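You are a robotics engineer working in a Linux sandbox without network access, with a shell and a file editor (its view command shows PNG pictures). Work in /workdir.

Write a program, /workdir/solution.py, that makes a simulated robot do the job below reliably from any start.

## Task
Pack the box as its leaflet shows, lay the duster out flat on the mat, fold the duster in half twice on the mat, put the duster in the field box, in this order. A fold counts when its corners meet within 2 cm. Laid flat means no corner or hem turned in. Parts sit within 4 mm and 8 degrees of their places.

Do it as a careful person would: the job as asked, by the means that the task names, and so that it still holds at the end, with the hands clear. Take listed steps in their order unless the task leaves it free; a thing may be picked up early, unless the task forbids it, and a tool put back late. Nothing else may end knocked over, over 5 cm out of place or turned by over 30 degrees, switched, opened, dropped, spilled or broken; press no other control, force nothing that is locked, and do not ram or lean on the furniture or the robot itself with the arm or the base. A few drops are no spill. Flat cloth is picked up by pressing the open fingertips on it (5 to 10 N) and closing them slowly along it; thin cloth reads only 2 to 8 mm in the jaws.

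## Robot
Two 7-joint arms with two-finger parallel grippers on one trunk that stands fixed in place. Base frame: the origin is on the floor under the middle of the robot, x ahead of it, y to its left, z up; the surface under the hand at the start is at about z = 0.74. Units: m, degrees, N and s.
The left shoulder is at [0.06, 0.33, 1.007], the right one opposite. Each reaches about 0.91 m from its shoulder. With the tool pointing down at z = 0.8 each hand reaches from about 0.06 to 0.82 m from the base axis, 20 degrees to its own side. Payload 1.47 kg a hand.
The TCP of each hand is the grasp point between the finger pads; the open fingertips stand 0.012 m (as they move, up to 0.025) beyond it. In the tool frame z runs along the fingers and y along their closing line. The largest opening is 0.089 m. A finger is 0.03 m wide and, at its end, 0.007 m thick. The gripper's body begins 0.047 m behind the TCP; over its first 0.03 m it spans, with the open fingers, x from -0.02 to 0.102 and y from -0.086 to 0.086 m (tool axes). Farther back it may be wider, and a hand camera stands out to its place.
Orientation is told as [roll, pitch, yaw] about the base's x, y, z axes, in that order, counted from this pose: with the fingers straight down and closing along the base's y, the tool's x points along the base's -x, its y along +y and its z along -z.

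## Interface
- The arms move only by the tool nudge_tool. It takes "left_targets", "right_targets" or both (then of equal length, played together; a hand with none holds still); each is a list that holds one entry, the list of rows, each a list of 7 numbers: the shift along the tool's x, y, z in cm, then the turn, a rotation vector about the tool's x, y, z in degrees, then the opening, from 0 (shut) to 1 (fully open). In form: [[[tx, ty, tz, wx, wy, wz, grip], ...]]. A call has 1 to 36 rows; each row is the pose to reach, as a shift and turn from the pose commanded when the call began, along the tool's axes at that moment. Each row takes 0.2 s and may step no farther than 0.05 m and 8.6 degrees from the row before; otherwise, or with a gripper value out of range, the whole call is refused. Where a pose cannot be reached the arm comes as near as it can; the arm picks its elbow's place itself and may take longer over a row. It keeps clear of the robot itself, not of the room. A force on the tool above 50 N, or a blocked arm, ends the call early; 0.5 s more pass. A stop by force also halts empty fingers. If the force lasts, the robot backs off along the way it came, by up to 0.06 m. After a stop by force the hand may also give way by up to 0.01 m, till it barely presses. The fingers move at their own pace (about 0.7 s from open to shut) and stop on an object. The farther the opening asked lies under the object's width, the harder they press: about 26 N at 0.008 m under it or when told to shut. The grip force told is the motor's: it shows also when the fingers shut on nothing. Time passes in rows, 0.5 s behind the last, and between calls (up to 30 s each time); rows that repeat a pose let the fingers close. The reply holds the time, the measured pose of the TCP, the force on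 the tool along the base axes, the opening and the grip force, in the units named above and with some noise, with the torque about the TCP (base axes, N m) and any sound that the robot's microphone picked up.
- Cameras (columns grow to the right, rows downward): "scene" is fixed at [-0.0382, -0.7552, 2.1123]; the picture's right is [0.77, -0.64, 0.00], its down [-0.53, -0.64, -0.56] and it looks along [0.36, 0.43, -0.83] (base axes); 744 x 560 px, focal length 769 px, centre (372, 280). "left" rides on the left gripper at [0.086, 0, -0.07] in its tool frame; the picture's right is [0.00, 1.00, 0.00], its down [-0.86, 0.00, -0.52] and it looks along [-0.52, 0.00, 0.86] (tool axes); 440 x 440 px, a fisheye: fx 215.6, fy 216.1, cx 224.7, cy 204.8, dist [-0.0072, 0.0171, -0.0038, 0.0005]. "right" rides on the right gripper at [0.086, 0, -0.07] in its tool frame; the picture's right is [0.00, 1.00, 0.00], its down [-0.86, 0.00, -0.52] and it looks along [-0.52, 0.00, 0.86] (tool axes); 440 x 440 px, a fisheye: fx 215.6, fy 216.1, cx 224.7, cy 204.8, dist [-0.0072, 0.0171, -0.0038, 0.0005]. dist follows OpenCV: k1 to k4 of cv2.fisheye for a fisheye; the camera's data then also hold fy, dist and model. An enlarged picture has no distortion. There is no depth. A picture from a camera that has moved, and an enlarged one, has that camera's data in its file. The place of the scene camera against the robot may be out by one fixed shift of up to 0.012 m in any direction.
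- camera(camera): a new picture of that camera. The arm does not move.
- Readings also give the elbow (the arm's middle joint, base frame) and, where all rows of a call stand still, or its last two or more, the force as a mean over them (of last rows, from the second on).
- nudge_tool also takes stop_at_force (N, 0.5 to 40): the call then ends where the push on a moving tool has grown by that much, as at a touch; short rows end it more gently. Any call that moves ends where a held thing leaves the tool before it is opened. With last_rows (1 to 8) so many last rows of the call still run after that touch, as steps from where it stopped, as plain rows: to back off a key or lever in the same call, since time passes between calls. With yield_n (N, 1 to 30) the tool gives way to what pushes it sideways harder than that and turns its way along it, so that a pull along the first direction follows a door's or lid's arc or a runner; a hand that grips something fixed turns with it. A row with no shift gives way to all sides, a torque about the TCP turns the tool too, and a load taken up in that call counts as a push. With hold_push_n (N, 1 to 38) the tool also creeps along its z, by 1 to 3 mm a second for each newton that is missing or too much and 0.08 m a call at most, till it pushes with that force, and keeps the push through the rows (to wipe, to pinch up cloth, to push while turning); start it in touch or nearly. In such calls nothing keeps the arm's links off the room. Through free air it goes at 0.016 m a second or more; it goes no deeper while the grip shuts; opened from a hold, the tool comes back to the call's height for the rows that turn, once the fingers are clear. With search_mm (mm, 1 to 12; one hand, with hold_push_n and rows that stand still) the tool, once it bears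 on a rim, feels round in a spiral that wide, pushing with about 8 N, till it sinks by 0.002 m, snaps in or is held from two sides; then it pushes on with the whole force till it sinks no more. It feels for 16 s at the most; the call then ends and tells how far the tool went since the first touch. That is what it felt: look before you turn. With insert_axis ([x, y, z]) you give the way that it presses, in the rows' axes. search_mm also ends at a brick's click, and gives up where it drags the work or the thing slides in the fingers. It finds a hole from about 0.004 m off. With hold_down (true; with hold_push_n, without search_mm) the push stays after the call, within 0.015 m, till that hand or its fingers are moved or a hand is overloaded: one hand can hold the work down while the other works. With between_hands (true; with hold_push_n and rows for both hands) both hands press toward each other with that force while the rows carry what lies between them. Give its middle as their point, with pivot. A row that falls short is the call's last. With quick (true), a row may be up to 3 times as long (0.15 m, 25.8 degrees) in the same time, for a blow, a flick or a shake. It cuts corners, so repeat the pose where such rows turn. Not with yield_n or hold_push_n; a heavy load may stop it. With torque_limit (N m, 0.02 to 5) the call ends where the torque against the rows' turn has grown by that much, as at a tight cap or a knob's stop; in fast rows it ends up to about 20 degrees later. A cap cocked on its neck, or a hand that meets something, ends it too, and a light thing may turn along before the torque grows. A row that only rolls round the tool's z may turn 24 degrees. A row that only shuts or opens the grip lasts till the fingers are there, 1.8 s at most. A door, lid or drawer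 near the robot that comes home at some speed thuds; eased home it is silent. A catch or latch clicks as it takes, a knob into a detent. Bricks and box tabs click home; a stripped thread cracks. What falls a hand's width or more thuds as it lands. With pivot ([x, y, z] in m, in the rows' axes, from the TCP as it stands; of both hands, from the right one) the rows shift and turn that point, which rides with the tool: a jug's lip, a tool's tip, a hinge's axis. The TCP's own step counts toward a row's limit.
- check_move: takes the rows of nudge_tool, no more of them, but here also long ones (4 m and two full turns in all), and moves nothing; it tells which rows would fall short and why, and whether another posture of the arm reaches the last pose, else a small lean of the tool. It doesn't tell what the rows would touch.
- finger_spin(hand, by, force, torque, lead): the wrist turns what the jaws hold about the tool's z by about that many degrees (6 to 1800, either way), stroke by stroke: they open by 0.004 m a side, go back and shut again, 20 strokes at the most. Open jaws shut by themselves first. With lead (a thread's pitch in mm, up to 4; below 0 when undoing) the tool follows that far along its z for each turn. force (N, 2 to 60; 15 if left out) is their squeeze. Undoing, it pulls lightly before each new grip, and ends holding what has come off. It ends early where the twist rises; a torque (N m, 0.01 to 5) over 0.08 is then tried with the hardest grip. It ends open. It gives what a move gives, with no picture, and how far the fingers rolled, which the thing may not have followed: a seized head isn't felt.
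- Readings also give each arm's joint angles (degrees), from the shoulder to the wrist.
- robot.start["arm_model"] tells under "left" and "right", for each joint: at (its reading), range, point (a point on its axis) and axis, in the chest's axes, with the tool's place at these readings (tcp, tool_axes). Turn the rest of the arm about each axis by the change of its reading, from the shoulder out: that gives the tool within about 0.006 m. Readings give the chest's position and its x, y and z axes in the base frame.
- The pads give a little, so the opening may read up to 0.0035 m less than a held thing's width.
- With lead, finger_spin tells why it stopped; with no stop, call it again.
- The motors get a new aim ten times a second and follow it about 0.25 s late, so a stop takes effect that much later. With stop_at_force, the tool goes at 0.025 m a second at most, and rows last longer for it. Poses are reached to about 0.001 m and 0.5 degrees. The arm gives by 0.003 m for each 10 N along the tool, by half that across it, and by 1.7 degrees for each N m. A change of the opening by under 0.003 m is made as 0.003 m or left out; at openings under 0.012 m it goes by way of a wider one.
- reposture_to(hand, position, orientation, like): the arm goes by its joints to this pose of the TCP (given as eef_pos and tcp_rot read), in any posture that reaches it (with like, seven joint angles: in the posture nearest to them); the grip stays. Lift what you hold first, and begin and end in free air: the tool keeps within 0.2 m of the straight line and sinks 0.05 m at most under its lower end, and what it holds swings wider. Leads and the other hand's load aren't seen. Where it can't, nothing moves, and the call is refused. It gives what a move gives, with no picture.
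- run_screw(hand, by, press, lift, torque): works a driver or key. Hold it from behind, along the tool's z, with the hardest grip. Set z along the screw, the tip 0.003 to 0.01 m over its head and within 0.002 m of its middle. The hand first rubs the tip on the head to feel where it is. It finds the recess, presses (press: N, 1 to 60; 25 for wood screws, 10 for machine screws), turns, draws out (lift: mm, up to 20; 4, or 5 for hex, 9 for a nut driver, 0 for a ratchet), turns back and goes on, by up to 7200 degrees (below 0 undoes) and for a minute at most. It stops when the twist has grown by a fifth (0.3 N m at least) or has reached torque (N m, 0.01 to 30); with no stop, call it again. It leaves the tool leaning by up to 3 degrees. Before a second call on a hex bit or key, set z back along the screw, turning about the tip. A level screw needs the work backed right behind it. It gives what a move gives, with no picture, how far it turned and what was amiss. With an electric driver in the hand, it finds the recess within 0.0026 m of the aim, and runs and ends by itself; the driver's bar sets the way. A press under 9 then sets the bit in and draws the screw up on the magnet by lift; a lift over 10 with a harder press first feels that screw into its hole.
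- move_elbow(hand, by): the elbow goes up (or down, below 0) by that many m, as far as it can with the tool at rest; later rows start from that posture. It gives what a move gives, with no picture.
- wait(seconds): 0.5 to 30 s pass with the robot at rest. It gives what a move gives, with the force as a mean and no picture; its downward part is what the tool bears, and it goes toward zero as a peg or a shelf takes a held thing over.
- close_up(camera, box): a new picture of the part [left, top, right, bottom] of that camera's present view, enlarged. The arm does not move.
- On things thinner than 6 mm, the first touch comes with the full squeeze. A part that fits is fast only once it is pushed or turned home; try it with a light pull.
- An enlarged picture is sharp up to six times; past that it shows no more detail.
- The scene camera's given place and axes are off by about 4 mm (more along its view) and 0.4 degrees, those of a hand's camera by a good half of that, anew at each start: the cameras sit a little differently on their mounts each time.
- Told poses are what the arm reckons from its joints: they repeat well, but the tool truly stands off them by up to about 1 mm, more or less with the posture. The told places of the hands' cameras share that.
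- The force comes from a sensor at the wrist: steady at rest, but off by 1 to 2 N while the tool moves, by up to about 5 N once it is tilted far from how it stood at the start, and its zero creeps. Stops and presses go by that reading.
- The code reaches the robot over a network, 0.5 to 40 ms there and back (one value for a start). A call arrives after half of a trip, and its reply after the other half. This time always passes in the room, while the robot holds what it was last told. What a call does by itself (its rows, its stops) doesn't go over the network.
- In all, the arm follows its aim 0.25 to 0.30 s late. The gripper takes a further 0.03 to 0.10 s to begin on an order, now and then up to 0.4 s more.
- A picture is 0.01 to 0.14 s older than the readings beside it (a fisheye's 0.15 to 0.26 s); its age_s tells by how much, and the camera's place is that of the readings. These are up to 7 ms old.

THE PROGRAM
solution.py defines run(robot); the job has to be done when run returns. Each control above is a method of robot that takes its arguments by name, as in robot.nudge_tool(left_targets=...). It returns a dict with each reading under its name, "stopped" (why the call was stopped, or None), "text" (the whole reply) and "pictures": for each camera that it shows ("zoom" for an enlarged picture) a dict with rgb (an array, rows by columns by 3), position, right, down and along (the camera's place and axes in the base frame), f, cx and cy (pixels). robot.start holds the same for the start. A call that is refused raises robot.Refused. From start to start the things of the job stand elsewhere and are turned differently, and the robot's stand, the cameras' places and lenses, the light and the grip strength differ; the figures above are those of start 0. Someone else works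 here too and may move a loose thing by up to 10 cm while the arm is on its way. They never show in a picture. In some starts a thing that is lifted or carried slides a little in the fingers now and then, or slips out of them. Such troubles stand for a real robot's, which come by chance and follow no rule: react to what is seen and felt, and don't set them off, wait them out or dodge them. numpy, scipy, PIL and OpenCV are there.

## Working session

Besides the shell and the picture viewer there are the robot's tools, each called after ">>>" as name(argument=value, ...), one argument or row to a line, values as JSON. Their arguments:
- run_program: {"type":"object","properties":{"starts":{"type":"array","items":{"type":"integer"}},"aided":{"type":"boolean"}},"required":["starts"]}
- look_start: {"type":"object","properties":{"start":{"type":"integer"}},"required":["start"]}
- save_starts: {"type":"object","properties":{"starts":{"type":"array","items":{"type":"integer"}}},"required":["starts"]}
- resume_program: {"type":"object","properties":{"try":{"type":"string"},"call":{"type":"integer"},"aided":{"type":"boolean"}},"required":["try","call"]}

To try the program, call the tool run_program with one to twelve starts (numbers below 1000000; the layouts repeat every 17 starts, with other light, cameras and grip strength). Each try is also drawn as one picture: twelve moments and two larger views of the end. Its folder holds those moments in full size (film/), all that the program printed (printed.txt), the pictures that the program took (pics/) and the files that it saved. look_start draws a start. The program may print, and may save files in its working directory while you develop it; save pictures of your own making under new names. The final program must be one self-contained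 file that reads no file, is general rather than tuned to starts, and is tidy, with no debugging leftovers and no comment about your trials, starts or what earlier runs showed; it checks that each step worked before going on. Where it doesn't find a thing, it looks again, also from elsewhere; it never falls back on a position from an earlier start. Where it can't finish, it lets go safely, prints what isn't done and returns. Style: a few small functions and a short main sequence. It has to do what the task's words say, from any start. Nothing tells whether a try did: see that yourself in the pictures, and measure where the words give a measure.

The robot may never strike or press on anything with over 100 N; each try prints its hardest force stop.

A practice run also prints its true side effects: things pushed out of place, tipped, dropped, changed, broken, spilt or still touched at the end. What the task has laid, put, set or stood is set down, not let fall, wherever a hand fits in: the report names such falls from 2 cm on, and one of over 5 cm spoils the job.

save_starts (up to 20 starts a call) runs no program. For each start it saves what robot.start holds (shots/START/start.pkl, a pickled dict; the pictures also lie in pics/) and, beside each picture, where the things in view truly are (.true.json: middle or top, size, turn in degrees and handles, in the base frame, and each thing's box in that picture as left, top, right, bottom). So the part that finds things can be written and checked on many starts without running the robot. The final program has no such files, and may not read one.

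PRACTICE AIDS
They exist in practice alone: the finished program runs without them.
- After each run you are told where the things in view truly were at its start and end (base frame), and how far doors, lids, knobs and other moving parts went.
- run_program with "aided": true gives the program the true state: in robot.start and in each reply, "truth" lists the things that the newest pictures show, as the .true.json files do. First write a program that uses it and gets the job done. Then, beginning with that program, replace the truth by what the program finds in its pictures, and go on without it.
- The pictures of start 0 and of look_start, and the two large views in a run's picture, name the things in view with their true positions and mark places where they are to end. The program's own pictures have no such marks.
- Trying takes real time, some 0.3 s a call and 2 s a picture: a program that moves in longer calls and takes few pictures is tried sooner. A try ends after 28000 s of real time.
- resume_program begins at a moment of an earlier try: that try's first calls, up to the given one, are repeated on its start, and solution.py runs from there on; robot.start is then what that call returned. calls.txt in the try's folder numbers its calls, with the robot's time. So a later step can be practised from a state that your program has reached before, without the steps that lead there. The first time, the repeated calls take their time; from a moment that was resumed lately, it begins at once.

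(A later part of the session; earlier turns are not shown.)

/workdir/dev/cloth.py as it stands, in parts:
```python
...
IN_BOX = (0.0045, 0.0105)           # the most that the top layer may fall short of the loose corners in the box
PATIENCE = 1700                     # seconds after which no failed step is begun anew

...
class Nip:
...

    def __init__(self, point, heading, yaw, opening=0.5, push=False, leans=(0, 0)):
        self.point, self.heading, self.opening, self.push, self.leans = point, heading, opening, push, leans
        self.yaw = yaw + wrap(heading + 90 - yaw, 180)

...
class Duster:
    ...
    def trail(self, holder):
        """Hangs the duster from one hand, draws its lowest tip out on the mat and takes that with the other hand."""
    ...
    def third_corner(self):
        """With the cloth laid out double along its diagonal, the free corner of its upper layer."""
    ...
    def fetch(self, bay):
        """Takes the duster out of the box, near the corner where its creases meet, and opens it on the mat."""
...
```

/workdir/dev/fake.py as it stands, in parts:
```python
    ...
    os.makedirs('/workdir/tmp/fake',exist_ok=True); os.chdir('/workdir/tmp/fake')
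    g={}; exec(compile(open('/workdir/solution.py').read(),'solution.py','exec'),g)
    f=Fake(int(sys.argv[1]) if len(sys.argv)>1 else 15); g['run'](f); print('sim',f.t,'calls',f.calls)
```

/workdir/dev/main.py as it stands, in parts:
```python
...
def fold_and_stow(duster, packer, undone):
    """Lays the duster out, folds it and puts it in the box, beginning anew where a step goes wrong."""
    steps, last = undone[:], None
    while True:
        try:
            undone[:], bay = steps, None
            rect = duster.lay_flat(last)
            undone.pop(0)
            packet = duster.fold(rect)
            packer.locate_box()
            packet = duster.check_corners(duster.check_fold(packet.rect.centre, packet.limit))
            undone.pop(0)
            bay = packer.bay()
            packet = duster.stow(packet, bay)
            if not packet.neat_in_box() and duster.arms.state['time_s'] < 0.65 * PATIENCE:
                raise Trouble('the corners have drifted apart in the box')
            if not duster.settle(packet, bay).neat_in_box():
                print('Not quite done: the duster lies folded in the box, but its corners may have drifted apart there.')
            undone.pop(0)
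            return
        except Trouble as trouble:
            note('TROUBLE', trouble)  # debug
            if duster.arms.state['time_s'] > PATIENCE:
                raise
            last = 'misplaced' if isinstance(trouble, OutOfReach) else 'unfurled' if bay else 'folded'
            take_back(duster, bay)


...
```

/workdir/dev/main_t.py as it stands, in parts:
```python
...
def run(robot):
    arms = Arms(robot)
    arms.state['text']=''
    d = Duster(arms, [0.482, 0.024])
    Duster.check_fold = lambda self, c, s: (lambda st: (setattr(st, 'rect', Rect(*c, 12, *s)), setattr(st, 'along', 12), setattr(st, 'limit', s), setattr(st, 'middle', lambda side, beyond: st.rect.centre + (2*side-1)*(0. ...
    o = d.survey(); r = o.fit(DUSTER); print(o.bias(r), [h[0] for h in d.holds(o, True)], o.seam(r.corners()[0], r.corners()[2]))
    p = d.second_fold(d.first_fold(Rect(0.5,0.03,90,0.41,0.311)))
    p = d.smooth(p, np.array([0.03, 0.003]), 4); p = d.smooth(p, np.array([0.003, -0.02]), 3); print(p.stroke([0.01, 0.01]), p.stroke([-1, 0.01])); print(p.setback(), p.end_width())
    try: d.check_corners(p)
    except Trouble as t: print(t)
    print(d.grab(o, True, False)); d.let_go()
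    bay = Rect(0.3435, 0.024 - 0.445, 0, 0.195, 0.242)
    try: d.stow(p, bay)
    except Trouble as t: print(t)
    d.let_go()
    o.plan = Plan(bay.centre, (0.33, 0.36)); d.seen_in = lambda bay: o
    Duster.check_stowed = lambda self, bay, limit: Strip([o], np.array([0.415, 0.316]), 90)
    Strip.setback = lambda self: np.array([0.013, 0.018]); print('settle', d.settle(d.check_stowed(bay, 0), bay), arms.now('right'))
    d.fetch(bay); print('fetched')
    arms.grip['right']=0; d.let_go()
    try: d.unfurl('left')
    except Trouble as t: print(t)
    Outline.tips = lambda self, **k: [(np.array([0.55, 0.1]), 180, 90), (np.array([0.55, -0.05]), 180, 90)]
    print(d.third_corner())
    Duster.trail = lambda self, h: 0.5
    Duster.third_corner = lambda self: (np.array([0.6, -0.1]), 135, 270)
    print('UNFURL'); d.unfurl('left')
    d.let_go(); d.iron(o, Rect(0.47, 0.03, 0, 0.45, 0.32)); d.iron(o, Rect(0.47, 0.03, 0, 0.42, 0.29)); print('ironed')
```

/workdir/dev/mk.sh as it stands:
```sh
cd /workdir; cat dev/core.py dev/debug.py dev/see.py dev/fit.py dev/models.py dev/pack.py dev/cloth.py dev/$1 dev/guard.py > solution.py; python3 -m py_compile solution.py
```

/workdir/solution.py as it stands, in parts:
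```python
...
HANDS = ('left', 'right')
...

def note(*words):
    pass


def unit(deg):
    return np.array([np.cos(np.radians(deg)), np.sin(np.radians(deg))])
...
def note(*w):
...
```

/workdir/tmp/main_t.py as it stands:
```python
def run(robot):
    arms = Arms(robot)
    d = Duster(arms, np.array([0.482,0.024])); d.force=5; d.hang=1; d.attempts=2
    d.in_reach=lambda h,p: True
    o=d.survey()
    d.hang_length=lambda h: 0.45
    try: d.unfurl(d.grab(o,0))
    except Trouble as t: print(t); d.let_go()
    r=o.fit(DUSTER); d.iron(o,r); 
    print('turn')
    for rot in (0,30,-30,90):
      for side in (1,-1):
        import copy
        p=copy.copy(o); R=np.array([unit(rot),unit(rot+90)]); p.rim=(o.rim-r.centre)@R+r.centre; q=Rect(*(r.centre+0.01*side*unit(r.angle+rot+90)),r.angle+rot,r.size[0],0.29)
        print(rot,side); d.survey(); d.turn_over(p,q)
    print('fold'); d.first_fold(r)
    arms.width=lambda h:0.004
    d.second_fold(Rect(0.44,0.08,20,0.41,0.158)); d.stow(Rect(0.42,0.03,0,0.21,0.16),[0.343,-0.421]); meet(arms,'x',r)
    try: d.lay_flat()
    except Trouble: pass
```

```bash
cd /workdir; cat > dev/tidy.py <<'EOF'
import re, sys, ast, builtins
DOC = '''"""Packs the field box, then lays the duster out, folds it twice and puts it in the box.

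Lengths are in metres, angles in degrees, all in the base frame unless a name says otherwise.
"""
'''
text = ''.join(open(f'/workdir/dev/{n}.py').read() for n in ('core', 'see', 'fit', 'models', 'pack', 'cloth', 'main'))
text = text.replace('def note(*words):\n    pass\n\n\n', '')
lines = [l for l in text.split('\n') if not l.rstrip().endswith('# debug') and not re.match(r'\s*note\(', l)]
text = DOC + '\n'.join(lines).rstrip() + '\n'
tree = ast.parse(text)
for node in ast.walk(tree):
    if isinstance(node, ast.ExceptHandler) and node.name and not any(isinstance(n, ast.Name) and n.id == node.name for b in node.body for n in ast.walk(b)):
        rows = text.split('\n'); rows[node.lineno - 1] = rows[node.lineno - 1].replace(f' as {node.name}', ''); text = '\n'.join(rows)
text = re.sub(r"reply = (self\.call\('camera'.*\))\n\s*return reply(\[.*)", r'return \1\2', text)
text = re.sub(r'\n{4,}', '\n\n\n', text)
open(sys.argv[1] if len(sys.argv) > 1 else '/workdir/solution.py', 'w').write(text)
tree = ast.parse(text)
stored = {n.id for n in ast.walk(tree) if isinstance(n, ast.Name) and isinstance(n.ctx, ast.Store)} | {n.name for n in ast.walk(tree) if isinstance(n, (ast.FunctionDef, ast.ClassDef, ast.ExceptHandler))} | {n.arg for n in ast.walk(tree) if isinstance(n, ast.arg)} | {(n.asname or n.name) for n in ast.walk(tree) if isinstance(n, ast.alias)}
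loaded = {n.id for n in ast.walk(tree) if isinstance(n, ast.Name) and isinstance(n.ctx, ast.Load)}
attrs = {n.attr for n in ast.walk(tree) if isinstance(n, ast.Attribute) and isinstance(n.ctx, ast.Load)}
print('undefined', loaded - stored - set(dir(builtins)))
print('unused', stored - loaded - attrs - {'run', '_', None, '__init__'})
for f in ast.walk(tree):
    if isinstance(f, ast.FunctionDef):
        st = {n.id for n in ast.walk(f) if isinstance(n, ast.Name) and isinstance(n.ctx, ast.Store)} | {a.arg for a in f.args.args}
        ld = {n.id for n in ast.walk(f) if isinstance(n, ast.Name) and isinstance(n.ctx, ast.Load)}
        if st - ld - {'_', 'self'}: print('unused in', f.name, st - ld - {'_', 'self'})
print('unused attrs', {n.attr for n in ast.walk(tree) if isinstance(n, ast.Attribute) and isinstance(n.ctx, ast.Store)} - attrs)
print(len(text.split('\n')), 'lines')
EOF
sed -i 's/^PATIENCE = 1700 /PATIENCE = 1600 /' dev/cloth.py; sed -i 's/0.65 \* PATIENCE/0.7 * PATIENCE/' dev/main.py
python3 - <<'EOF'
import re
p='/workdir/dev/main_t.py'; s=open(p).read()
s=s.replace("    d.fetch(bay); print('fetched')\n","    try: d.fetch(bay); print('fetched')\n    except Trouble as t: print('fetch', t)\n")
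s=s.replace("    print(d.third_corner())\n","    Duster.hang_length = lambda self, h: 0.24\n    for h in HANDS: print('trail', d.trail(h))\n    print(d.third_corner())\n")
open(p,'w').write(s)
EOF
sh dev/mk.sh main_t.py && timeout 200 python3 dev/fake.py 2>&1 | tail -25 | cut -c1-200; python3 dev/tidy.py; grep -n "note\|show(\|keep(\|trace(\|meet(\|report(\|truth\|debug\|open(" solution.py
```

```text
-3.1509602346768695e-06 [np.float64(0.022627645611619535), np.float64(0.022691890298794357)] 0.0
None [ 0.002 -0.009]
[0. 0.] 0.3940005377929683
the corners of the fold do not meet
right
the duster is not in sight
settle <Strip object at 0x7fd6a2ad7350> [ 0.382 -0.354  0.942 44.967 11.999  0.059  0.   ]
fetch the place is out of reach
the place is out of reach
trail 0.24
trail 0.24
EXC Trouble: no third corner shows
sim 264.79999999999995 calls 138
undefined set()
unused set()
unused in find_mat {'angle'}
unused in pack {'attempt'}
unused attrs {'name'}
1846 lines
```

```bash
cd /workdir; cat dev/fake.py; sed -n 395,456p dev/pack.py
```

```text
"""Kinematic stand-in: catches syntax/logic errors and step limits before a slow run."""
import sys, pickle, json, os, numpy as np
from scipy.spatial.transform import Rotation as Rot
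R0=np.diag([-1.,1,-1])
class Refused(Exception): pass
class Fake:
    Refused=Refused
    def __init__(s, n=15):
        s.start=pickle.load(open(f'/workdir/shots/{n}/start.pkl','rb'))
        s.start['truth']=json.load(open(f'/workdir/shots/{n}/pics/000_scene.true.json'))['things']
        s.st=dict(s.start); s.t=0; s.calls=0
    def nudge_tool(s, left_targets=None, right_targets=None, **kw):
        st=dict(s.st); k=3 if kw.get('quick') else 1; n=0
        assert not (left_targets and right_targets) or len(left_targets[0])==len(right_targets[0])
        for h,t in (('left',left_targets),('right',right_targets)):
            if t is None: continue
            rows=np.array(t[0]); assert 1<=len(rows)<=36, len(rows); n=len(rows)
            p0=np.array(st[h+'_eef_pos']); A=Rot.from_euler('xyz',st[h+'_tcp_rot'],degrees=True).as_matrix()@R0
            pp,RR=p0,A; q=list(st[h+'_joint angles']); sg=1 if h=='left' else -1
            sh=np.array([0.06,0.33*sg,1.007])
            for r in rows:
                p=p0+A@r[:3]/100; R=A@Rot.from_rotvec(r[3:6],degrees=True).as_matrix()
                rv=Rot.from_matrix(RR.T@R).as_rotvec(degrees=True)
                assert np.linalg.norm(p-pp)<=0.05*k and np.linalg.norm(rv)<=8.6*k, (np.linalg.norm(p-pp),rv)
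                az=lambda p: np.degrees(np.arctan2(p[1]-sh[1],p[0]-sh[0]))
                q[6]+=sg*(-rv[2]-(az(p)-az(pp)))
                z=R[:,2]; w=p-0.247*z-sh; span=np.hypot(w@z,np.linalg.norm(w-(w@z)*z)-0.076)
                if span>0.642: print('REACH',h,p.round(3),round(span,3))
                if abs(q[6])>176: print('Q7',h,p.round(3),round(q[6]))
                assert 0<=r[6]<=1
                pp,RR=p,R
            st[h+'_eef_pos']=pp.round(4).tolist(); st[h+'_tcp_rot']=Rot.from_matrix(RR@R0).as_euler('xyz',degrees=True).round(1).tolist()
            st[h+'_gripper_width']=max(0.003,rows[-1,6]*0.0887); st[h+'_joint angles']=q
        s.t+=0.2*n+0.5; st['time_s']=round(s.t,1); s.st=st; s.calls+=1
        return st
    def render(s, cam, **kw):
        sys.path.insert(0,'/workdir/dev')
        st=dict(s.st); A=Rot.from_euler('xyz',st[cam+'_tcp_rot'],degrees=True).as_matrix()@R0 if cam!='scene' else None
        pic=dict(position=np.array([0.47,0.05,1.5]),right=np.array([0,-1.,0]),down=np.array([-1.,0,0]),along=np.array([0,0,-1.]),f=500,cx=220,cy=220)
        import cv2
        im=np.full((440,440,3),100,np.uint8); cv2.fillPoly(im,[np.array([[90,120],[350,120],[350,320],[90,320]])],(160,130,40)); pic['rgb']=im
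        return {'truth':[dict(name='duster',own_corners=[[.67,-.01,.74],[.67,-.01,.74],[.27,-.01,.74],[.27,-.01,.74]],lies_open=1,top_z=.75)],'pictures':{cam:pic,'zoom':pic},'text':'','stopped':None}
    def camera(s,camera): return s.render(camera)
    def close_up(s,camera,box): return s.render(camera)
    def wait(s,seconds): return s.st
    def move_elbow(s,hand,by): return s.st
if __name__=='__main__':
    os.makedirs('/workdir/tmp/fake',exist_ok=True); os.chdir('/workdir/tmp/fake')
    g={}; exec(compile(open('/workdir/solution.py').read(),'solution.py','exec'),g)
    f=Fake(int(sys.argv[1]) if len(sys.argv)>1 else 15); g['run'](f); print('sim',f.t,'calls',f.calls)
        aslant = moved(frame(*tip[:2], bearing(place[:, 2]), max(tip[2] - 0.003, TABLE + 0.014)), [0, 0, 0], [0, 50, 0])
        self.take(grip_at(kind, np.linalg.inv(place) @ aslant), place)
        self.go([self.grip.pose(place) + 0.07 * UP])
        self.set_down(np.eye(4), NEAR_SPOTS, [heading + 90 - bearing(self.grip.hand[:, 1])], 0.04)

    def handle(self, kind, place):
        """Brings a part one step nearer to its slot, or out of the way. Tells whether it went into its slot."""
        grip = self.approach(kind, place)
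        if grip is None:
            if abs(place[2, 2]) > 0.7:
                raise Trouble('the fingers have no room')
            self.pull_clear(kind, place)
            return False
        self.take(grip, place)
        if kind is not SLOTS[self.packed][0]:
            self.set_aside(FAR_SPOTS)
        elif place[2, 2] < -0.7:
            self.set_down(moved(np.eye(4), [0, 0, 0], [0, 130, 0]), NEAR_SPOTS, azimuth('right', self.mat + NEAR_SPOTS[0]) + np.array([90, -90]), 0.04)
        elif not upright(place):
            self.stand_up()
        elif not grip.fits:
            self.set_aside(NEAR_SPOTS + FAR_SPOTS)
        else:
            self.insert()
            return True
        return False

    def recover(self):
        """After trouble, frees the hand and sees anew where the box is."""
        if self.holding():
            with contextlib.suppress(Trouble):
                self.set_aside(NEAR_SPOTS + FAR_SPOTS)
        self.let_go()
        self.locate_box()

    def pack(self):
        self.locate_box()
        for attempt in range(40):
            kind = SLOTS[self.packed][0]
            try:
                self.survey()
                kind, place = self.choose()
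                self.packed += self.handle(kind, place) and self.seated()
                self.suspect = None if upright(place) else kind
            except Trouble as trouble:
                note('TROUBLE', trouble, [(t['name'][:6], t['centre'], t['tilt']) for t in _things(self.arms.robot.camera(camera='right')) if t['name'] == kind.name])  # debug
                self.recover()
                self.packed += self.seated()
                self.suspect = kind
            if self.packed == len(SLOTS):
                return
        raise Trouble('the box is not packed')


def locate_mat(arms):
    """The middle of the mat, as the left hand's camera sees it."""
    for centre, yaw in (([0.48, 0.07], 270), ([0.48, 0.07], 90), ([0.44, 0.15], 250), ([0.5, 0], 270)):
        arms.aim_camera({'left': reaching('left', [*(centre - 0.05 * unit(yaw)), 1.2], yaw, 1)})
        mat = find_mat(arms.zoom('left', square(centre, (0.32, 0.4))), centre)
        if mat is not None:
            return mat
    raise Trouble('the mat is not in sight')
```

```bash
cd /workdir; grep -n "name" dev/models.py dev/fit.py dev/see.py | cut -c1-200; grep -n "angle" dev/see.py | sed -n 1,20p | cut -c1-200
sed -i "s/    except Trouble as t: print('fetch', t)/    except Trouble as t: import traceback; print('fetch', t, [(f.name, f.lineno) for f in traceback.extract_tb(t.__traceback__)], arms.now('left'), arms.now('right'))/" dev/main_t.py
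sh dev/mk.sh main_t.py && timeout 200 python3 dev/fake.py 2>&1 | grep -A2 "^fetch" | cut -c1-400; python3 dev/tidy.py
```

```text
dev/models.py:11:    def __init__(self, name, size, shoulder, hold, solids, labels=(), body=(), marks=(), round_=False):
dev/models.py:12:        self.name, self.size, self.shoulder, self.hold, self.round = name, np.array(size), shoulder, hold, round_
19:    """A level rectangle: its middle, the bearing of its first side, and its two side lengths."""
21:    def __init__(self, x, y, angle, length, width):
22:        self.centre, self.angle, self.size = np.array([x, y]), angle, np.array([length, width])
23:        self.axes = np.array([unit(angle), unit(angle + 90)])
71:        """Convex bends of the outline as (point, inward bearing, angle), sharpest first."""
74:        angle = (np.degrees(np.arctan2(behind[:, 1], behind[:, 0])) - first) % 360
75:        peaks = np.flatnonzero((angle == ndimage.minimum_filter1d(angle, span + 1, mode='wrap')) & (angle < widest))
76:        return [(self.rim[i], first[i] + angle[i] / 2, angle[i]) for i in sorted(peaks, key=lambda i: angle[i])]
110:        """The rectangle of this size (if free: of about this size) that the most of the outline follows."""
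112:        for angle in range(0, 180, 2):
113:            axes = np.array([unit(angle), unit(angle + 90)])
115:            trials += [[*(np.array([a, b]) @ axes), angle, *size] for a in (lo[0], hi[0]) for b in (lo[1], hi[1])]
127:        a, b, c, d = (self.rim[np.argmax(self.rim @ unit(rect.angle + turn))] for turn in (45, 135, 225, 315))
fetch the place is out of reach [('run', 1979), ('fetch', 1957), ('unfurl', 1650), ('take', 1496), ('pinch', 1482), ('touch', 1467)] [  0.31    0.326   0.769 180.      0.      0.      0.   ] [ 0.45 -0.08  1.12 90.    0.    0.    1.  ]
the place is out of reach
trail 0.24
undefined set()
unused set()
unused in find_mat {'angle'}
unused in pack {'attempt'}
unused attrs {'name'}
1846 lines
```

```bash
cd /workdir; sed -i 's/^PATIENCE = 1600 /PATIENCE = 1500 /' dev/cloth.py; sed -i 's/for attempt in range(40):/for _ in range(40):/' dev/pack.py; python3 dev/tidy.py; python3 -m py_compile solution.py; grep -n "PATIENCE" solution.py | cut -c1-140; cp solution.py dev/solution_096.py
```

```text
undefined set()
unused set()
unused in find_mat {'angle'}
unused attrs {'name'}
1846 lines
1183:PATIENCE = 1500                     # seconds after which no failed step is begun anew
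1588:                if self.arms.state['time_s'] > PATIENCE:
1818:            if not packet.neat_in_box() and duster.arms.state['time_s'] < 0.7 * PATIENCE:
1825:            if duster.arms.state['time_s'] > PATIENCE:
```

>>> run_program(
  starts=[130,132,133,134,135,136,137,138,139,140,141,142],
  aided=false,
)

```text
start 130: the program ran to its end; ended at 725 s after 424 calls; force stops 0; side effects: none; picture: runs/096_start130/film.png
truly, at the start (base frame, m): flight pack middle [0.565, -0.413, 0.795], turned 140.0 degrees; flight pack middle [0.63, -0.5, 0.795], turned -115.0 degrees; glue bottle middle [0.603, -0.305, 0.791], turned 177.0 degrees; propeller tube middle [0.642, -0.443, 0.807], turned 72.0 degrees; cell checker middle [0.551, -0.535, 0.778], turned -132.0 degrees; duster middle [0.612, 0.044, 0.761], its own corners [[0.545, 0.13, 0.741], [0.513, 0.06, 0.741], [0.718, -0.068, 0.751], [0.62, 0.105, 0.741]], 19% lying open; mat top [0.482, 0.024, 0.74], turned -90.0 degrees; field box top [0.344, -0.421, 0.746], turned -90.0 degrees; field box middle [0.375, -0.421, 0.763], turned -90.0 degrees; field box leaflet middle [0.815, -0.302, 0.873], turned -87.0 degrees
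truly, at the end (base frame, m): flight pack middle [0.478, -0.366, 0.801], turned 90.0 degrees; flight pack middle [0.477, -0.321, 0.801], turned -90.0 degrees; glue bottle middle [0.476, -0.415, 0.797], turned 176.0 degrees; propeller tube middle [0.477, -0.47, 0.813], turned 76.0 degrees; cell checker middle [0.478, -0.52, 0.784], turned -90.0 degrees; duster middle [0.342, -0.42, 0.75], its own corners [[0.419, -0.329, 0.751], [0.403, -0.334, 0.751], [0.414, -0.317, 0.755], [0.407, -0.33, 0.774]], 26% lying open; mat top [0.482, 0.024, 0.74], turned -90.0 degrees; field box top [0.344, -0.42, 0.746], turned -90.0 degrees; field box middle [0.375, -0.42, 0.763], turned -90.0 degrees; folded teal t-shirt middle [0.378, 0.461, 0.771], turned -89.0 degrees; folded teal t-shirt middle [0.376, 0.453, 0.75], turned -91.0 degrees; charging chart middle [0.243, -0.764, 0.873], turned 0.0 degrees; carton of wheels middle [0.937, 0.31, 1.236], turned -88.0 degrees

start 132: the program ran to its end; ended at 1576 s after 865 calls; force stops 0; side effects: none; picture: runs/096_start132/film.png
truly, at the start (base frame, m): flight pack middle [0.55, -0.445, 0.795], turned -122.0 degrees; flight pack middle [0.637, -0.526, 0.795], turned -45.0 degrees; glue bottle middle [0.576, -0.573, 0.791], turned 91.0 degrees; propeller tube middle [0.627, -0.343, 0.807], turned 84.0 degrees; cell checker middle [0.632, -0.464, 0.778], turned -45.0 degrees; duster middle [0.625, 0.031, 0.759], its own corners [[0.564, 0.107, 0.741], [0.533, 0.048, 0.741], [0.745, -0.055, 0.741], [0.608, 0.099, 0.741]], 20% lying open; mat top [0.482, 0.024, 0.74], turned -90.0 degrees; field box top [0.344, -0.421, 0.746], turned -90.0 degrees; field box middle [0.375, -0.421, 0.763], turned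 -90.0 degrees
truly, at the end (base frame, m): flight pack middle [0.477, -0.323, 0.801], turned -90.0 degrees; flight pack middle [0.477, -0.366, 0.801], turned -90.0 degrees; glue bottle middle [0.476, -0.414, 0.797], turned -60.0 degrees; propeller tube middle [0.476, -0.47, 0.813], turned 85.0 degrees; cell checker middle [0.477, -0.52, 0.784], turned -90.0 degrees; duster middle [0.411, 0.047, 0.745], its own corners [[0.283, -0.16, 0.752], [0.559, -0.093, 0.741], [0.491, 0.274, 0.741], [0.312, 0.231, 0.772]], 82% lying open; mat top [0.482, 0.024, 0.74], turned -90.0 degrees; field box top [0.343, -0.421, 0.746], turned -90.0 degrees; field box middle [0.375, -0.42, 0.763], turned -90.0 degrees; folded teal t-shirt middle [0.378, 0.461, 0.771], turned -89.0 degrees; folded teal t-shirt middle [0.376, 0.453, 0.75], turned -91.0 degrees
Stopped, as the duster does not lie flat. Not done: laying the duster flat, folding it twice, putting it in the box.

start 133: the program ran to its end; ended at 1512 s after 785 calls; force stops 0; side effects: none; picture: runs/096_start133/film.png
truly, at the start (base frame, m): flight pack middle [0.612, -0.393, 0.795], turned 9.0 degrees; flight pack middle [0.591, -0.238, 0.795], turned 98.0 degrees; glue bottle middle [0.561, -0.406, 0.791], turned 103.0 degrees; propeller tube middle [0.614, -0.47, 0.807], turned 176.0 degrees; cell checker middle [0.616, -0.285, 0.778], turned -98.0 degrees; duster middle [0.607, 0.072, 0.762], its own corners [[0.548, 0.163, 0.741], [0.511, 0.102, 0.744], [0.703, -0.046, 0.742], [0.595, 0.109, 0.802]], 21% lying open; mat top [0.482, 0.074, 0.74], turned -90.0 degrees; field box top [0.343, -0.371, 0.746], turned -90.0 degrees; charging chart middle [0.243, -0.714, 0.873],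 turned 0.0 degrees; field box middle [0.375, -0.371, 0.763], turned -90.0 degrees
truly, at the end (base frame, m): flight pack middle [0.477, -0.318, 0.801], turned -91.0 degrees; flight pack middle [0.477, -0.274, 0.801], turned 90.0 degrees; glue bottle middle [0.477, -0.366, 0.797], turned -70.0 degrees; propeller tube middle [0.477, -0.421, 0.813], turned 178.0 degrees; cell checker middle [0.477, -0.471, 0.784], turned -90.0 degrees; duster middle [0.454, 0.044, 0.742], its own corners [[0.245, -0.113, 0.741], [0.265, 0.183, 0.756], [0.632, 0.17, 0.741], [0.651, -0.1, 0.755]], 96% lying open; mat top [0.482, 0.074, 0.74], turned -90.0 degrees; field box top [0.344, -0.371, 0.746], turned -90.0 degrees; field box middle [0.375, -0.371, 0.763], turned -90.0 degrees; folded teal t-shirt middle [0.378, 0.511, 0.771], turned -89.0 degrees; folded teal t-shirt middle [0.376, 0.503, 0.75], turned -91.0 degrees
Stopped, as the duster does not lie flat. Not done: laying the duster flat, folding it twice, putting it in the box.

start 134: the program ran to its end; ended at 1173 s after 670 calls; force stops 0; side effects: none; picture: runs/096_start134/film.png
truly, at the start (base frame, m): flight pack middle [0.558, -0.376, 0.795], turned 163.0 degrees; flight pack middle [0.67, -0.433, 0.795], turned 2.0 degrees; glue bottle middle [0.695, -0.307, 0.791], turned 88.0 degrees; propeller tube middle [0.64, -0.329, 0.807], turned -62.0 degrees; cell checker middle [0.545, -0.591, 0.778], turned 18.0 degrees; duster middle [0.614, 0.017, 0.761], its own corners [[0.553, 0.106, 0.741], [0.524, 0.035, 0.745], [0.737, -0.085, 0.741], [0.591, 0.059, 0.781]], 18% lying open; mat top [0.482, 0.024, 0.74], turned -90.0 degrees; field box top [0.343, -0.421, 0.746], turned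 -90.0 degrees; charging chart middle [0.243, -0.764, 0.873], turned 0.0 degrees; field box middle [0.375, -0.421, 0.763], turned -90.0 degrees
truly, at the end (base frame, m): flight pack middle [0.477, -0.325, 0.801], turned 90.0 degrees; flight pack middle [0.478, -0.368, 0.801], turned -90.0 degrees; glue bottle middle [0.478, -0.417, 0.797], turned -38.0 degrees; propeller tube middle [0.476, -0.471, 0.813], turned -66.0 degrees; cell checker middle [0.477, -0.521, 0.784], turned -90.0 degrees; duster middle [0.362, -0.414, 0.751], its own corners [[0.434, -0.323, 0.773], [0.432, -0.343, 0.772], [0.442, -0.323, 0.753], [0.427, -0.333, 0.752]], 25% lying open; mat top [0.482, 0.024, 0.74], turned -90.0 degrees; field box top [0.344, -0.422, 0.746], turned -90.0 degrees; field box middle [0.376, -0.422, 0.763], turned -90.0 degrees; folded teal t-shirt middle [0.378, 0.461, 0.771], turned -89.0 degrees; folded teal t-shirt middle [0.376, 0.453, 0.75], turned -91.0 degrees; charging chart middle [0.243, -0.764, 0.873], turned 0.0 degrees

start 135: the program ran to its end; ended at 1513 s after 822 calls; force stops 0; side effects: none; picture: runs/096_start135/film.png
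truly, at the start (base frame, m): flight pack middle [0.552, -0.423, 0.795], turned -77.0 degrees; flight pack middle [0.62, -0.469, 0.795], turned 43.0 degrees; glue bottle middle [0.632, -0.526, 0.791], turned 77.0 degrees; propeller tube middle [0.649, -0.312, 0.807], turned 134.0 degrees; cell checker middle [0.557, -0.355, 0.778], turned -84.0 degrees; duster middle [0.622, 0.074, 0.762], its own corners [[0.565, 0.154, 0.741], [0.529, 0.101, 0.741], [0.732, -0.02, 0.745], [0.603, 0.13, 0.754]], 18% lying open; mat top [0.482, 0.024, 0.74], turned -90.0 degrees; field box top [0.343, -0.421, 0.746], turned -90.0 degrees; field box middle [0.375, -0.421, 0.763], turned -90.0 degrees; field box leaflet middle [0.83, -0.293, 0.873], turned -95.0 degrees; teal t-shirt middle [0.881, 0.114, 0.779], its own corners (two of the hem, then the upper outer ends) [[0.8, 0.119, 0.746], [0.876, 0.137, 0.745], [0.897, 0.015, 0.745], [0.82, 0.187, 0.747]], the middle of its top edge [0.973, 0.061, 0.746], 17% lying open; laundry tub middle [0.872, 0.104, 0.782], turned -90.0 degrees; folded teal t-shirt middle [0.378, 0.461, 0.771], turned -89.0 degrees
truly, at the end (base frame, m): flight pack middle [0.477, -0.324, 0.801], turned -90.0 degrees; flight pack middle [0.478, -0.368, 0.801], turned 90.0 degrees; glue bottle middle [0.477, -0.416, 0.797], turned 98.0 degrees; propeller tube middle [0.476, -0.47, 0.813], turned 133.0 degrees; cell checker middle [0.477, -0.521, 0.784], turned -90.0 degrees; duster middle [0.479, 0.028, 0.742], its own corners [[0.269, -0.126, 0.752], [0.292, 0.176, 0.741], [0.691, 0.183, 0.747], [0.68, -0.129, 0.751]], 99% lying open; mat top [0.482, 0.024, 0.74], turned -90.0 degrees; field box top [0.344, -0.421, 0.746], turned -90.0 degrees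; field box middle [0.375, -0.421, 0.763], turned -90.0 degrees; folded teal t-shirt middle [0.378, 0.461, 0.771], turned -89.0 degrees; folded teal t-shirt middle [0.376, 0.453, 0.75], turned -91.0 degrees
Stopped, as the duster does not lie flat. Not done: laying the duster flat, folding it twice, putting it in the box.

start 136: the program ran to its end; ended at 597 s after 354 calls; force stops 0; side effects: none; picture: runs/096_start136/film.png
truly, at the start (base frame, m): flight pack middle [0.559, -0.413, 0.795], turned 65.0 degrees; flight pack middle [0.641, -0.461, 0.795], turned 174.0 degrees; glue bottle middle [0.597, -0.539, 0.791], turned -156.0 degrees; propeller tube middle [0.635, -0.395, 0.807], turned -169.0 degrees; cell checker middle [0.542, -0.545, 0.778], turned 3.0 degrees; duster middle [0.694, 0.086, 0.761], its own corners [[0.65, 0.173, 0.741], [0.605, 0.092, 0.754], [0.756, -0.012, 0.8], [0.741, 0.162, 0.745]], 17% lying open; mat top [0.482, 0.024, 0.74], turned -90.0 degrees; field box top [0.343, -0.421, 0.746], turned -90.0 degrees; charging chart middle [0.243, -0.764, 0.873], turned 0.0 degrees; field box middle [0.375, -0.421, 0.763], turned -90.0 degrees
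truly, at the end (base frame, m): flight pack middle [0.476, -0.323, 0.801], turned 91.0 degrees; flight pack middle [0.478, -0.366, 0.801], turned -90.0 degrees; glue bottle middle [0.478, -0.416, 0.797], turned -100.0 degrees; propeller tube middle [0.477, -0.47, 0.813], turned -173.0 degrees; cell checker middle [0.477, -0.521, 0.784], turned -91.0 degrees; duster middle [0.346, -0.426, 0.75], its own corners [[0.415, -0.322, 0.758], [0.408, -0.333, 0.771], [0.423, -0.332, 0.747], [0.418, -0.325, 0.759]], 26% lying open; mat top [0.482, 0.024, 0.74], turned -90.0 degrees; field box top [0.344, -0.421, 0.746], turned -90.0 degrees; field box middle [0.376, -0.421, 0.763], turned -90.0 degrees; folded teal t-shirt middle [0.378, 0.461, 0.771], turned -89.0 degrees; folded teal t-shirt middle [0.376, 0.453, 0.75], turned -91.0 degrees; charging chart middle [0.243, -0.764, 0.873], turned 0.0 degrees

start 137: the program ran to its end; ended at 1558 s after 799 calls; force stops 0; side effects: none; picture: runs/096_start137/film.png
truly, at the start (base frame, m): flight pack middle [0.572, -0.334, 0.795], turned -120.0 degrees; flight pack middle [0.675, -0.358, 0.795], turned 35.0 degrees; glue bottle middle [0.562, -0.432, 0.791], turned 102.0 degrees; propeller tube middle [0.646, -0.458, 0.807], turned 151.0 degrees; cell checker middle [0.619, -0.533, 0.778], turned 120.0 degrees; duster middle [0.592, 0.066, 0.761], its own corners [[0.542, 0.159, 0.741], [0.497, 0.099, 0.747], [0.696, -0.058, 0.741], [0.589, 0.12, 0.749]], 20% lying open; mat top [0.482, 0.024, 0.74], turned -90.0 degrees; field box top [0.343, -0.421, 0.746], turned -90.0 degrees; charging chart middle [0.243, -0.764, 0.873], turned 0.0 degrees; field box middle [0.375, -0.421, 0.763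], turned -90.0 degrees
truly, at the end (base frame, m): flight pack middle [0.476, -0.323, 0.801], turned -89.0 degrees; flight pack middle [0.477, -0.366, 0.801], turned 90.0 degrees; glue bottle middle [0.476, -0.416, 0.797], turned 172.0 degrees; propeller tube middle [0.476, -0.47, 0.813], turned 157.0 degrees; cell checker middle [0.476, -0.521, 0.784], turned -90.0 degrees; duster middle [0.374, -0.023, 0.744], its own corners [[0.289, -0.223, 0.744], [0.509, -0.217, 0.75], [0.514, 0.187, 0.746], [0.29, 0.166, 0.756]], 78% lying open; mat top [0.482, 0.024, 0.74], turned -90.0 degrees; field box top [0.343, -0.421, 0.746], turned -90.0 degrees; field box middle [0.375, -0.421, 0.763], turned -90.0 degrees; folded teal t-shirt middle [0.378, 0.461, 0.771], turned -89.0 degrees; folded teal t-shirt middle [0.376, 0.453, 0.75], turned -91.0 degrees; field box leaflet middle [0.831, -0.359, 0.873], turned -97.0 degrees
Stopped, as the duster does not lie flat. Not done: laying the duster flat, folding it twice, putting it in the box.

start 138: the program ran to its end; ended at 494 s after 280 calls; force stops 0; side effects: none; picture: runs/096_start138/film.png
truly, at the start (base frame, m): flight pack middle [0.556, -0.217, 0.795], turned -31.0 degrees; flight pack middle [0.603, -0.375, 0.795], turned -69.0 degrees; glue bottle middle [0.565, -0.317, 0.791], turned 136.0 degrees; propeller tube middle [0.665, -0.21, 0.807], turned 82.0 degrees; cell checker middle [0.558, -0.449, 0.778], turned 124.0 degrees; duster middle [0.619, 0.193, 0.762], its own corners [[0.566, 0.287, 0.741], [0.531, 0.225, 0.753], [0.707, 0.058, 0.744], [0.609, 0.256, 0.763]], 20% lying open; mat top [0.482, 0.124, 0.74], turned -90.0 degrees; field box top [0.343, -0.321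, 0.746], turned -90.0 degrees; field box middle [0.375, -0.321, 0.763], turned -90.0 degrees; field box leaflet middle [0.846, -0.245, 0.873], turned -85.0 degrees; folded teal t-shirt middle [0.378, 0.561, 0.771], turned -89.0 degrees; folded teal t-shirt middle [0.376, 0.553, 0.75], turned -91.0 degrees
truly, at the end (base frame, m): flight pack middle [0.478, -0.267, 0.801], turned -91.0 degrees; flight pack middle [0.477, -0.223, 0.801], turned -90.0 degrees; glue bottle middle [0.477, -0.316, 0.797], turned 127.0 degrees; propeller tube middle [0.476, -0.37, 0.813], turned 81.0 degrees; cell checker middle [0.476, -0.42, 0.784], turned -91.0 degrees; duster middle [0.346, -0.32, 0.75], its own corners [[0.419, -0.216, 0.756], [0.409, -0.226, 0.771], [0.427, -0.229, 0.753], [0.42, -0.219, 0.753]], 26% lying open; mat top [0.482, 0.124, 0.74], turned -90.0 degrees; field box top [0.344, -0.319, 0.746], turned -91.0 degrees; field box middle [0.375, -0.319, 0.763], turned -91.0 degrees; folded teal t-shirt middle [0.378, 0.561, 0.771], turned -89.0 degrees; folded teal t-shirt middle [0.376, 0.553, 0.75], turned -91.0 degrees; charging chart middle [0.243, -0.664, 0.873], turned 0.0 degrees

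start 139: the program ran to its end; ended at 1514 s after 827 calls; force stops 0; side effects: none; picture: runs/096_start139/film.png
truly, at the start (base frame, m): flight pack middle [0.554, -0.442, 0.795], turned -119.0 degrees; flight pack middle [0.632, -0.552, 0.795], turned -25.0 degrees; glue bottle middle [0.626, -0.492, 0.791], turned 41.0 degrees; propeller tube middle [0.604, -0.365, 0.807], turned 176.0 degrees; cell checker middle [0.622, -0.287, 0.778], turned -72.0 degrees; duster middle [0.666, 0.005, 0.762], its own corners [[0.605, 0.087, 0.741], [0.569, 0.022, 0.747], [0.776, -0.113, 0.746], [0.716, 0.078, 0.741]], 19% lying open; mat top [0.482, 0.024, 0.74], turned -90.0 degrees; field box top [0.343, -0.421, 0.746], turned -90.0 degrees; charging chart middle [0.243, -0.764, 0.873], turned 0.0 degrees; field box middle [0.375, -0.421, 0.763], turned -90.0 degrees
truly, at the end (base frame, m): flight pack middle [0.476, -0.324, 0.801], turned -90.0 degrees; flight pack middle [0.477, -0.367, 0.801], turned -90.0 degrees; glue bottle middle [0.476, -0.416, 0.797], turned 39.0 degrees; propeller tube middle [0.476, -0.469, 0.813], turned 177.0 degrees; cell checker middle [0.477, -0.521, 0.784], turned -90.0 degrees; duster middle [0.415, 0.044, 0.745], its own corners [[0.281, -0.151, 0.741], [0.589, -0.13, 0.75], [0.509, 0.268, 0.741], [0.319, 0.209, 0.754]], 81% lying open; mat top [0.482, 0.024, 0.74], turned -90.0 degrees; field box top [0.343, -0.421, 0.746], turned -90.0 degrees; field box middle [0.375, -0.421, 0.763], turned -90.0 degrees; folded teal t-shirt middle [0.378, 0.461, 0.771], turned -89.0 degrees; folded teal t-shirt middle [0.376, 0.453, 0.75], turned -91.0 degrees
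Stopped, as the duster does not lie flat. Not done: laying the duster flat, folding it twice, putting it in the box.

start 140: the program ran to its end; ended at 1012 s after 558 calls; force stops 0; side effects: none; picture: runs/096_start140/film.png
truly, at the start (base frame, m): flight pack middle [0.573, -0.399, 0.795], turned -76.0 degrees; flight pack middle [0.629, -0.392, 0.795], turned -90.0 degrees; glue bottle middle [0.649, -0.498, 0.791], turned 60.0 degrees; propeller tube middle [0.657, -0.307, 0.807], turned -171.0 degrees; cell checker middle [0.582, -0.488, 0.778], turned 131.0 degrees; duster middle [0.688, 0.021, 0.763], its own corners [[0.624, 0.107, 0.741], [0.597, 0.017, 0.748], [0.799, -0.068, 0.741], [0.64, 0.078, 0.784]], 18% lying open; mat top [0.482, 0.024, 0.74], turned -90.0 degrees; field box top [0.343, -0.421, 0.746], turned -90.0 degrees; field box middle [0.375, -0.421, 0.763], turned -90.0 degrees
truly, at the end (base frame, m): flight pack middle [0.477, -0.324, 0.801], turned -90.0 degrees; flight pack middle [0.477, -0.367, 0.801], turned 90.0 degrees; glue bottle middle [0.477, -0.415, 0.797], turned 32.0 degrees; propeller tube middle [0.475, -0.47, 0.813], turned -171.0 degrees; cell checker middle [0.477, -0.521, 0.784], turned -90.0 degrees; duster middle [0.35, -0.436, 0.75], its own corners [[0.424, -0.331, 0.752], [0.42, -0.348, 0.765], [0.429, -0.34, 0.751], [0.424, -0.335, 0.749]], 26% lying open; mat top [0.482, 0.024, 0.74], turned -90.0 degrees; field box top [0.343, -0.421, 0.746], turned -90.0 degrees; field box middle [0.375, -0.421, 0.763], turned -90.0 degrees; folded teal t-shirt middle [0.378, 0.461, 0.771], turned -89.0 degrees; folded teal t-shirt middle [0.376, 0.453, 0.75], turned -91.0 degrees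; charging chart middle [0.243, -0.764, 0.873], turned 0.0 degrees

start 141: the program ran to its end; ended at 776 s after 449 calls; force stops 0; side effects: none; picture: runs/096_start141/film.png
truly, at the start (base frame, m): flight pack middle [0.581, -0.298, 0.795], turned -87.0 degrees; flight pack middle [0.652, -0.301, 0.795], turned -133.0 degrees; glue bottle middle [0.556, -0.403, 0.791], turned -24.0 degrees; propeller tube middle [0.652, -0.373, 0.807], turned -107.0 degrees; cell checker middle [0.589, -0.534, 0.778], turned 133.0 degrees; duster middle [0.691, 0.079, 0.762], its own corners [[0.655, 0.162, 0.741], [0.601, 0.102, 0.741], [0.737, -0.06, 0.741], [0.664, 0.11, 0.79]], 17% lying open; mat top [0.482, 0.024, 0.74], turned -90.0 degrees; field box top [0.343, -0.421, 0.746], turned -90.0 degrees; field box middle [0.375, -0.421, 0.763], turned -90.0 degrees
truly, at the end (base frame, m): flight pack middle [0.477, -0.324, 0.801], turned -90.0 degrees; flight pack middle [0.477, -0.368, 0.801], turned -90.0 degrees; glue bottle middle [0.478, -0.415, 0.797], turned -5.0 degrees; propeller tube middle [0.476, -0.469, 0.813], turned -109.0 degrees; cell checker middle [0.478, -0.519, 0.784], turned -90.0 degrees; duster middle [0.346, -0.427, 0.75], its own corners [[0.423, -0.331, 0.747], [0.409, -0.32, 0.747], [0.414, -0.319, 0.755], [0.409, -0.326, 0.762]], 26% lying open; mat top [0.482, 0.024, 0.74], turned -90.0 degrees; field box top [0.344, -0.421, 0.746], turned -90.0 degrees; field box middle [0.375, -0.421, 0.763], turned -90.0 degrees; folded teal t-shirt middle [0.378, 0.461, 0.771], turned -89.0 degrees; folded teal t-shirt middle [0.376, 0.453, 0.75], turned -91.0 degrees; charging chart middle [0.243, -0.764, 0.873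], turned 0.0 degrees

start 142: the program ran to its end; ended at 1513 s after 808 calls; force stops 0; side effects: none; picture: runs/096_start142/film.png
truly, at the start (base frame, m): flight pack middle [0.563, -0.31, 0.795], turned 49.0 degrees; flight pack middle [0.556, -0.393, 0.795], turned 65.0 degrees; glue bottle middle [0.686, -0.542, 0.791], turned -160.0 degrees; propeller tube middle [0.649, -0.461, 0.807], turned 117.0 degrees; cell checker middle [0.677, -0.316, 0.778], turned -128.0 degrees; duster middle [0.652, 0.01, 0.763], its own corners [[0.598, 0.089, 0.741], [0.559, 0.022, 0.747], [0.758, -0.084, 0.763], [0.623, 0.066, 0.781]], 18% lying open; mat top [0.482, 0.024, 0.74], turned -90.0 degrees; field box top [0.343, -0.421, 0.746], turned -90.0 degrees; charging chart middle [0.243, -0.764, 0.873], turned 0.0 degrees; field box middle [0.375, -0.421, 0.763], turned -90.0 degrees
truly, at the end (base frame, m): flight pack middle [0.477, -0.367, 0.801], turned 90.0 degrees; flight pack middle [0.477, -0.323, 0.801], turned 90.0 degrees; glue bottle middle [0.477, -0.416, 0.797], turned -160.0 degrees; propeller tube middle [0.477, -0.47, 0.813], turned 114.0 degrees; cell checker middle [0.477, -0.521, 0.784], turned -90.0 degrees; duster middle [0.393, 0.01, 0.744], its own corners [[0.218, 0.172, 0.761], [0.203, -0.102, 0.741], [0.598, -0.15, 0.741], [0.565, 0.147, 0.741]], 85% lying open; mat top [0.482, 0.024, 0.74], turned -90.0 degrees; field box top [0.344, -0.421, 0.746], turned -90.0 degrees; field box middle [0.375, -0.421, 0.763], turned -90.0 degrees; folded teal t-shirt middle [0.378, 0.461, 0.771], turned -89.0 degrees; folded teal t-shirt middle [0.376, 0.453, 0.75], turned -91.0 degrees
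Stopped, as the duster does not lie flat. Not done: laying the duster flat, folding it twice, putting it in the box.
```

```bash
cd /workdir; ls runs/096_start132 runs/096_start132/pics | head -20; ls runs/096_start132/pics | wc -l; head -c 600 runs/096_start132/calls.txt; echo; tail -5 runs/096_start132/calls.txt | cut -c1-250; ls runs/096_start132/pics | tail -5; cat runs/096_start132/pics/$(ls runs/096_start132/pics | grep json | tail -1) | head -c 900; cat dev/see.py | sed -n 38,128p
```

```text
runs/096_start132:
calls.txt
film
film.png
pics
printed.txt
solution.py

runs/096_start132/pics:
000_left.json
000_left.png
000_right.json
000_right.png
000_scene.json
000_scene.png
005_zoom.json
005_zoom.png
008_zoom.json
008_zoom.png
012_zoom.json
272
1 1.0 s nudge_tool
2 3.3 s nudge_tool
3 5.4 s nudge_tool
4 5.4 s close_up
5 7.0 s nudge_tool
6 8.9 s nudge_tool
7 8.9 s close_up
8 11.3 s nudge_tool
9 12.5 s nudge_tool
10 12.5 s close_up
11 14.8 s nudge_tool
12 15.9 s nudge_tool
13 15.9 s close_up
14 17.6 s nudge_tool
15 17.6 s close_up
16 19.6 s nudge_tool
17 19.6 s close_up
18 20.9 s nudge_tool
19 23.0 s nudge_tool
20 24.7 s nudge_tool
21 27.4 s nudge_tool
22 27.4 s close_up
23 27.5 s close_up
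24 28.6 s nudge_tool
25 29.8 s nudge_tool
26 35.3 s nudge_tool
27 36.2 s nudge_tool
28 37.9 s nudge_tool
29 38.0 s close_up
30 39.5 s nudge_tool
31 3
861 1568.6 s nudge_tool
862 1569.5 s nudge_tool
863 1572.1 s nudge_tool
864 1572.1 s close_up
865 1575.5 s nudge_tool
902_zoom.png
915_zoom.json
915_zoom.png
930_zoom.json
930_zoom.png
{"position": [0.4997, 0.153, 1.1909], "right": [1.0, 0.0009, -0.0055], "down": [0.0035, -0.8557, 0.5175], "along": [-0.0042, -0.5175, -0.8557], "f": 195.1, "cx": 219.1, "cy": 361.9, "age_s": 0.199}    """The outline of the yellow cloth in a picture, laid on a level plan."""

    def __init__(self, pic, plan, allowed=True):
        self.image = sample(pic, plan.points)
        self.plan = plan
        rough = largest(ndimage.binary_opening((sample(pic, plan.points, yellowness(pic['rgb'])) > 0.13) & allowed, iterations=2))
        if rough.sum() * plan.res ** 2 < 0.003:
            raise Trouble('the duster is not in sight')
        tint = self.image.astype(np.float32) @ np.float32([0.5, 0.5, -1])
        core = ndimage.binary_erosion(rough, iterations=7)
        level = cv2.GaussianBlur(tint * core, (0, 0), 10) / (cv2.GaussianBlur(np.float32(core), (0, 0), 10) + 1e-6)
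        self.mask = largest(core | rough & (tint > 0.5 * level))
        self.area = self.mask.sum() * plan.res ** 2
        self.centre = plan.xy(np.argwhere(self.mask).mean(0)[::-1])
        raw = max(cv2.findContours(self.mask.astype(np.uint8), cv2.RETR_EXTERNAL, cv2.CHAIN_APPROX_NONE)[0], key=len)
        raw = ndimage.gaussian_filter1d(plan.xy(raw[:, 0]), 1.5, axis=0, mode='wrap')
        arc = np.r_[0, np.cumsum(np.linalg.norm(np.diff(raw, axis=0), axis=1))]
        self.rim = np.stack([np.interp(np.arange(0, arc[-1], 0.001), arc, raw[:, i]) for i in (0, 1)], 1)
        if cv2.contourArea(np.float32(self.rim), oriented=True) < 0:
            self.rim = self.rim[::-1]

    def index(self, p):
        return np.argmin(np.linalg.norm(self.rim - p, axis=1))

    def nearest(self, p):
        return self.rim[self.index(p)]

    def stretch(self, p, q):
        """The rim from p counterclockwise to q."""
        i, j = self.index(p), self.index(q)
        return np.roll(self.rim, -i, 0)[:(j - i) % len(self.rim) + 1]

    def tips(self, span=30, widest=135):
        """Convex bends of the outline as (point, inward bearing, angle), sharpest first."""
        ahead, behind = (np.roll(self.rim, -k, 0) - self.rim for k in (span, -span))
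        first = np.degrees(np.arctan2(ahead[:, 1], ahead[:, 0]))
        angle = (np.degrees(np.arctan2(behind[:, 1], behind[:, 0])) - first) % 360
        peaks = np.flatnonzero((angle == ndimage.minimum_filter1d(angle, span + 1, mode='wrap')) & (angle < widest))
        return [(self.rim[i], first[i] + angle[i] / 2, angle[i]) for i in sorted(peaks, key=lambda i: angle[i])]

    def sides(self):
        """Pairs of tips that may end a side of the cloth, as (flaw, first tip, second tip, full length), counterclockwise."""
        for (p, _, a), (q, _, b) in itertools.permutations(self.tips(widest=150), 2):
            bow = (self.stretch(p, q) - p) @ unit(bearing(q - p) - 90)
            if 0.24 < dist(p, q) < 0.44 and bow.max() < 0.06:
                length = DUSTER[int(dist(p, q) < 0.335)]
                yield abs(dist(p, q) - length) + 0.5 * bow.max() - 0.3 * bow.min() + 0.0006 * (abs(a - 92) + abs(b - 92)), p, q, length

    def light(self, points):
        """The brightness at these points, on a scale of ratios."""
        image = cv2.GaussianBlur(np.log(self.image[..., 0] + 10.0), (0, 0), 0.9)
        return ndimage.map_coordinates(image, np.moveaxis((points - self.plan.origin) / self.plan.res, -1, 0), order=1)

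    def setback(self, corner, along, inward):
        """How far inside the outline the top layer's edge, a dark line, runs up to a corner."""
        s, t = (v[..., None] for v in np.meshgrid(np.arange(0.015, 0.055, 0.001), np.arange(0, 0.05, 0.001)))
        lines = np.array([corner + s * along + (t + slope * (s - 0.01)) * inward for slope in np.linspace(-0.25, 0.25, 11)])
        profiles = np.percentile(self.light(lines), 60, axis=2)
        flanks = np.maximum(profiles[:, 1:], profiles[:, :-1])
        dips = (np.minimum(flanks[:, :-7], flanks[:, 7:]) - profiles[:, 4:-4]).max(0)
        return 0.001 * (4 + np.flatnonzero((dips == ndimage.maximum_filter1d(dips, 7)) & (dips > 0.04)).max(initial=-4))

    def seam(self, tip, other):
        """How clearly the edge from a tip to the notch before another tip goes on across the cloth, as an upper layer's does."""
        between = min(self.stretch(tip, other), self.stretch(other, tip), key=len)
        notch = between[np.argmax(abs((between - tip) @ unit(bearing(other - tip) + 90)))]
        s, t = (v[..., None] for v in np.meshgrid(np.arange(0.012, 0.07, 0.001), np.arange(-0.008, 0.008, 0.001)))
        lines = np.array([notch + s * unit(way) + t * unit(way + 90) for way in bearing(notch - tip) + np.arange(-15, 16, 3)])
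        profiles = np.median(self.light(lines), axis=2)
        return abs(profiles[:, 3:] - profiles[:, :-3]).max()

    def fit(self, size, free=False):
        """The rectangle of this size (if free: of about this size) that the most of the outline follows."""
        rim, trials = self.rim[::4], []
        for angle in range(0, 180, 2):
            axes = np.array([unit(angle), unit(angle + 90)])
            lo, hi = np.percentile(rim @ axes.T, [4, 96], axis=0) + [size / 2, -size / 2]
            trials += [[*(np.array([a, b]) @ axes), angle, *size] for a in (lo[0], hi[0]) for b in (lo[1], hi[1])]
        start = min(trials, key=lambda t: abs(np.clip(Rect(*t).outside(rim), -0.015, 0.04)).mean())
        n = 5 if free else 3
        best = optimize.least_squares(lambda v: Rect(*v, *start[n:]).outside(rim), start[:n], loss='cauchy',
                                      f_scale=0.003, x_scale=[1, 1, 200, 1, 1][:n]).x
        return Rect(*best, *start[n:])

    def corner_gaps(self, rect):
        return np.array([dist(c, self.nearest(c)) for c in rect.corners()])

    def bias(self, rect):
        """How much longer the first diagonal is than the second; the two limp corners of the cloth draw in."""
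        a, b, c, d = (self.rim[np.argmax(self.rim @ unit(rect.angle + turn))] for turn in (45, 135, 225, 315))
        return dist(a, c) - dist(b, d)
```

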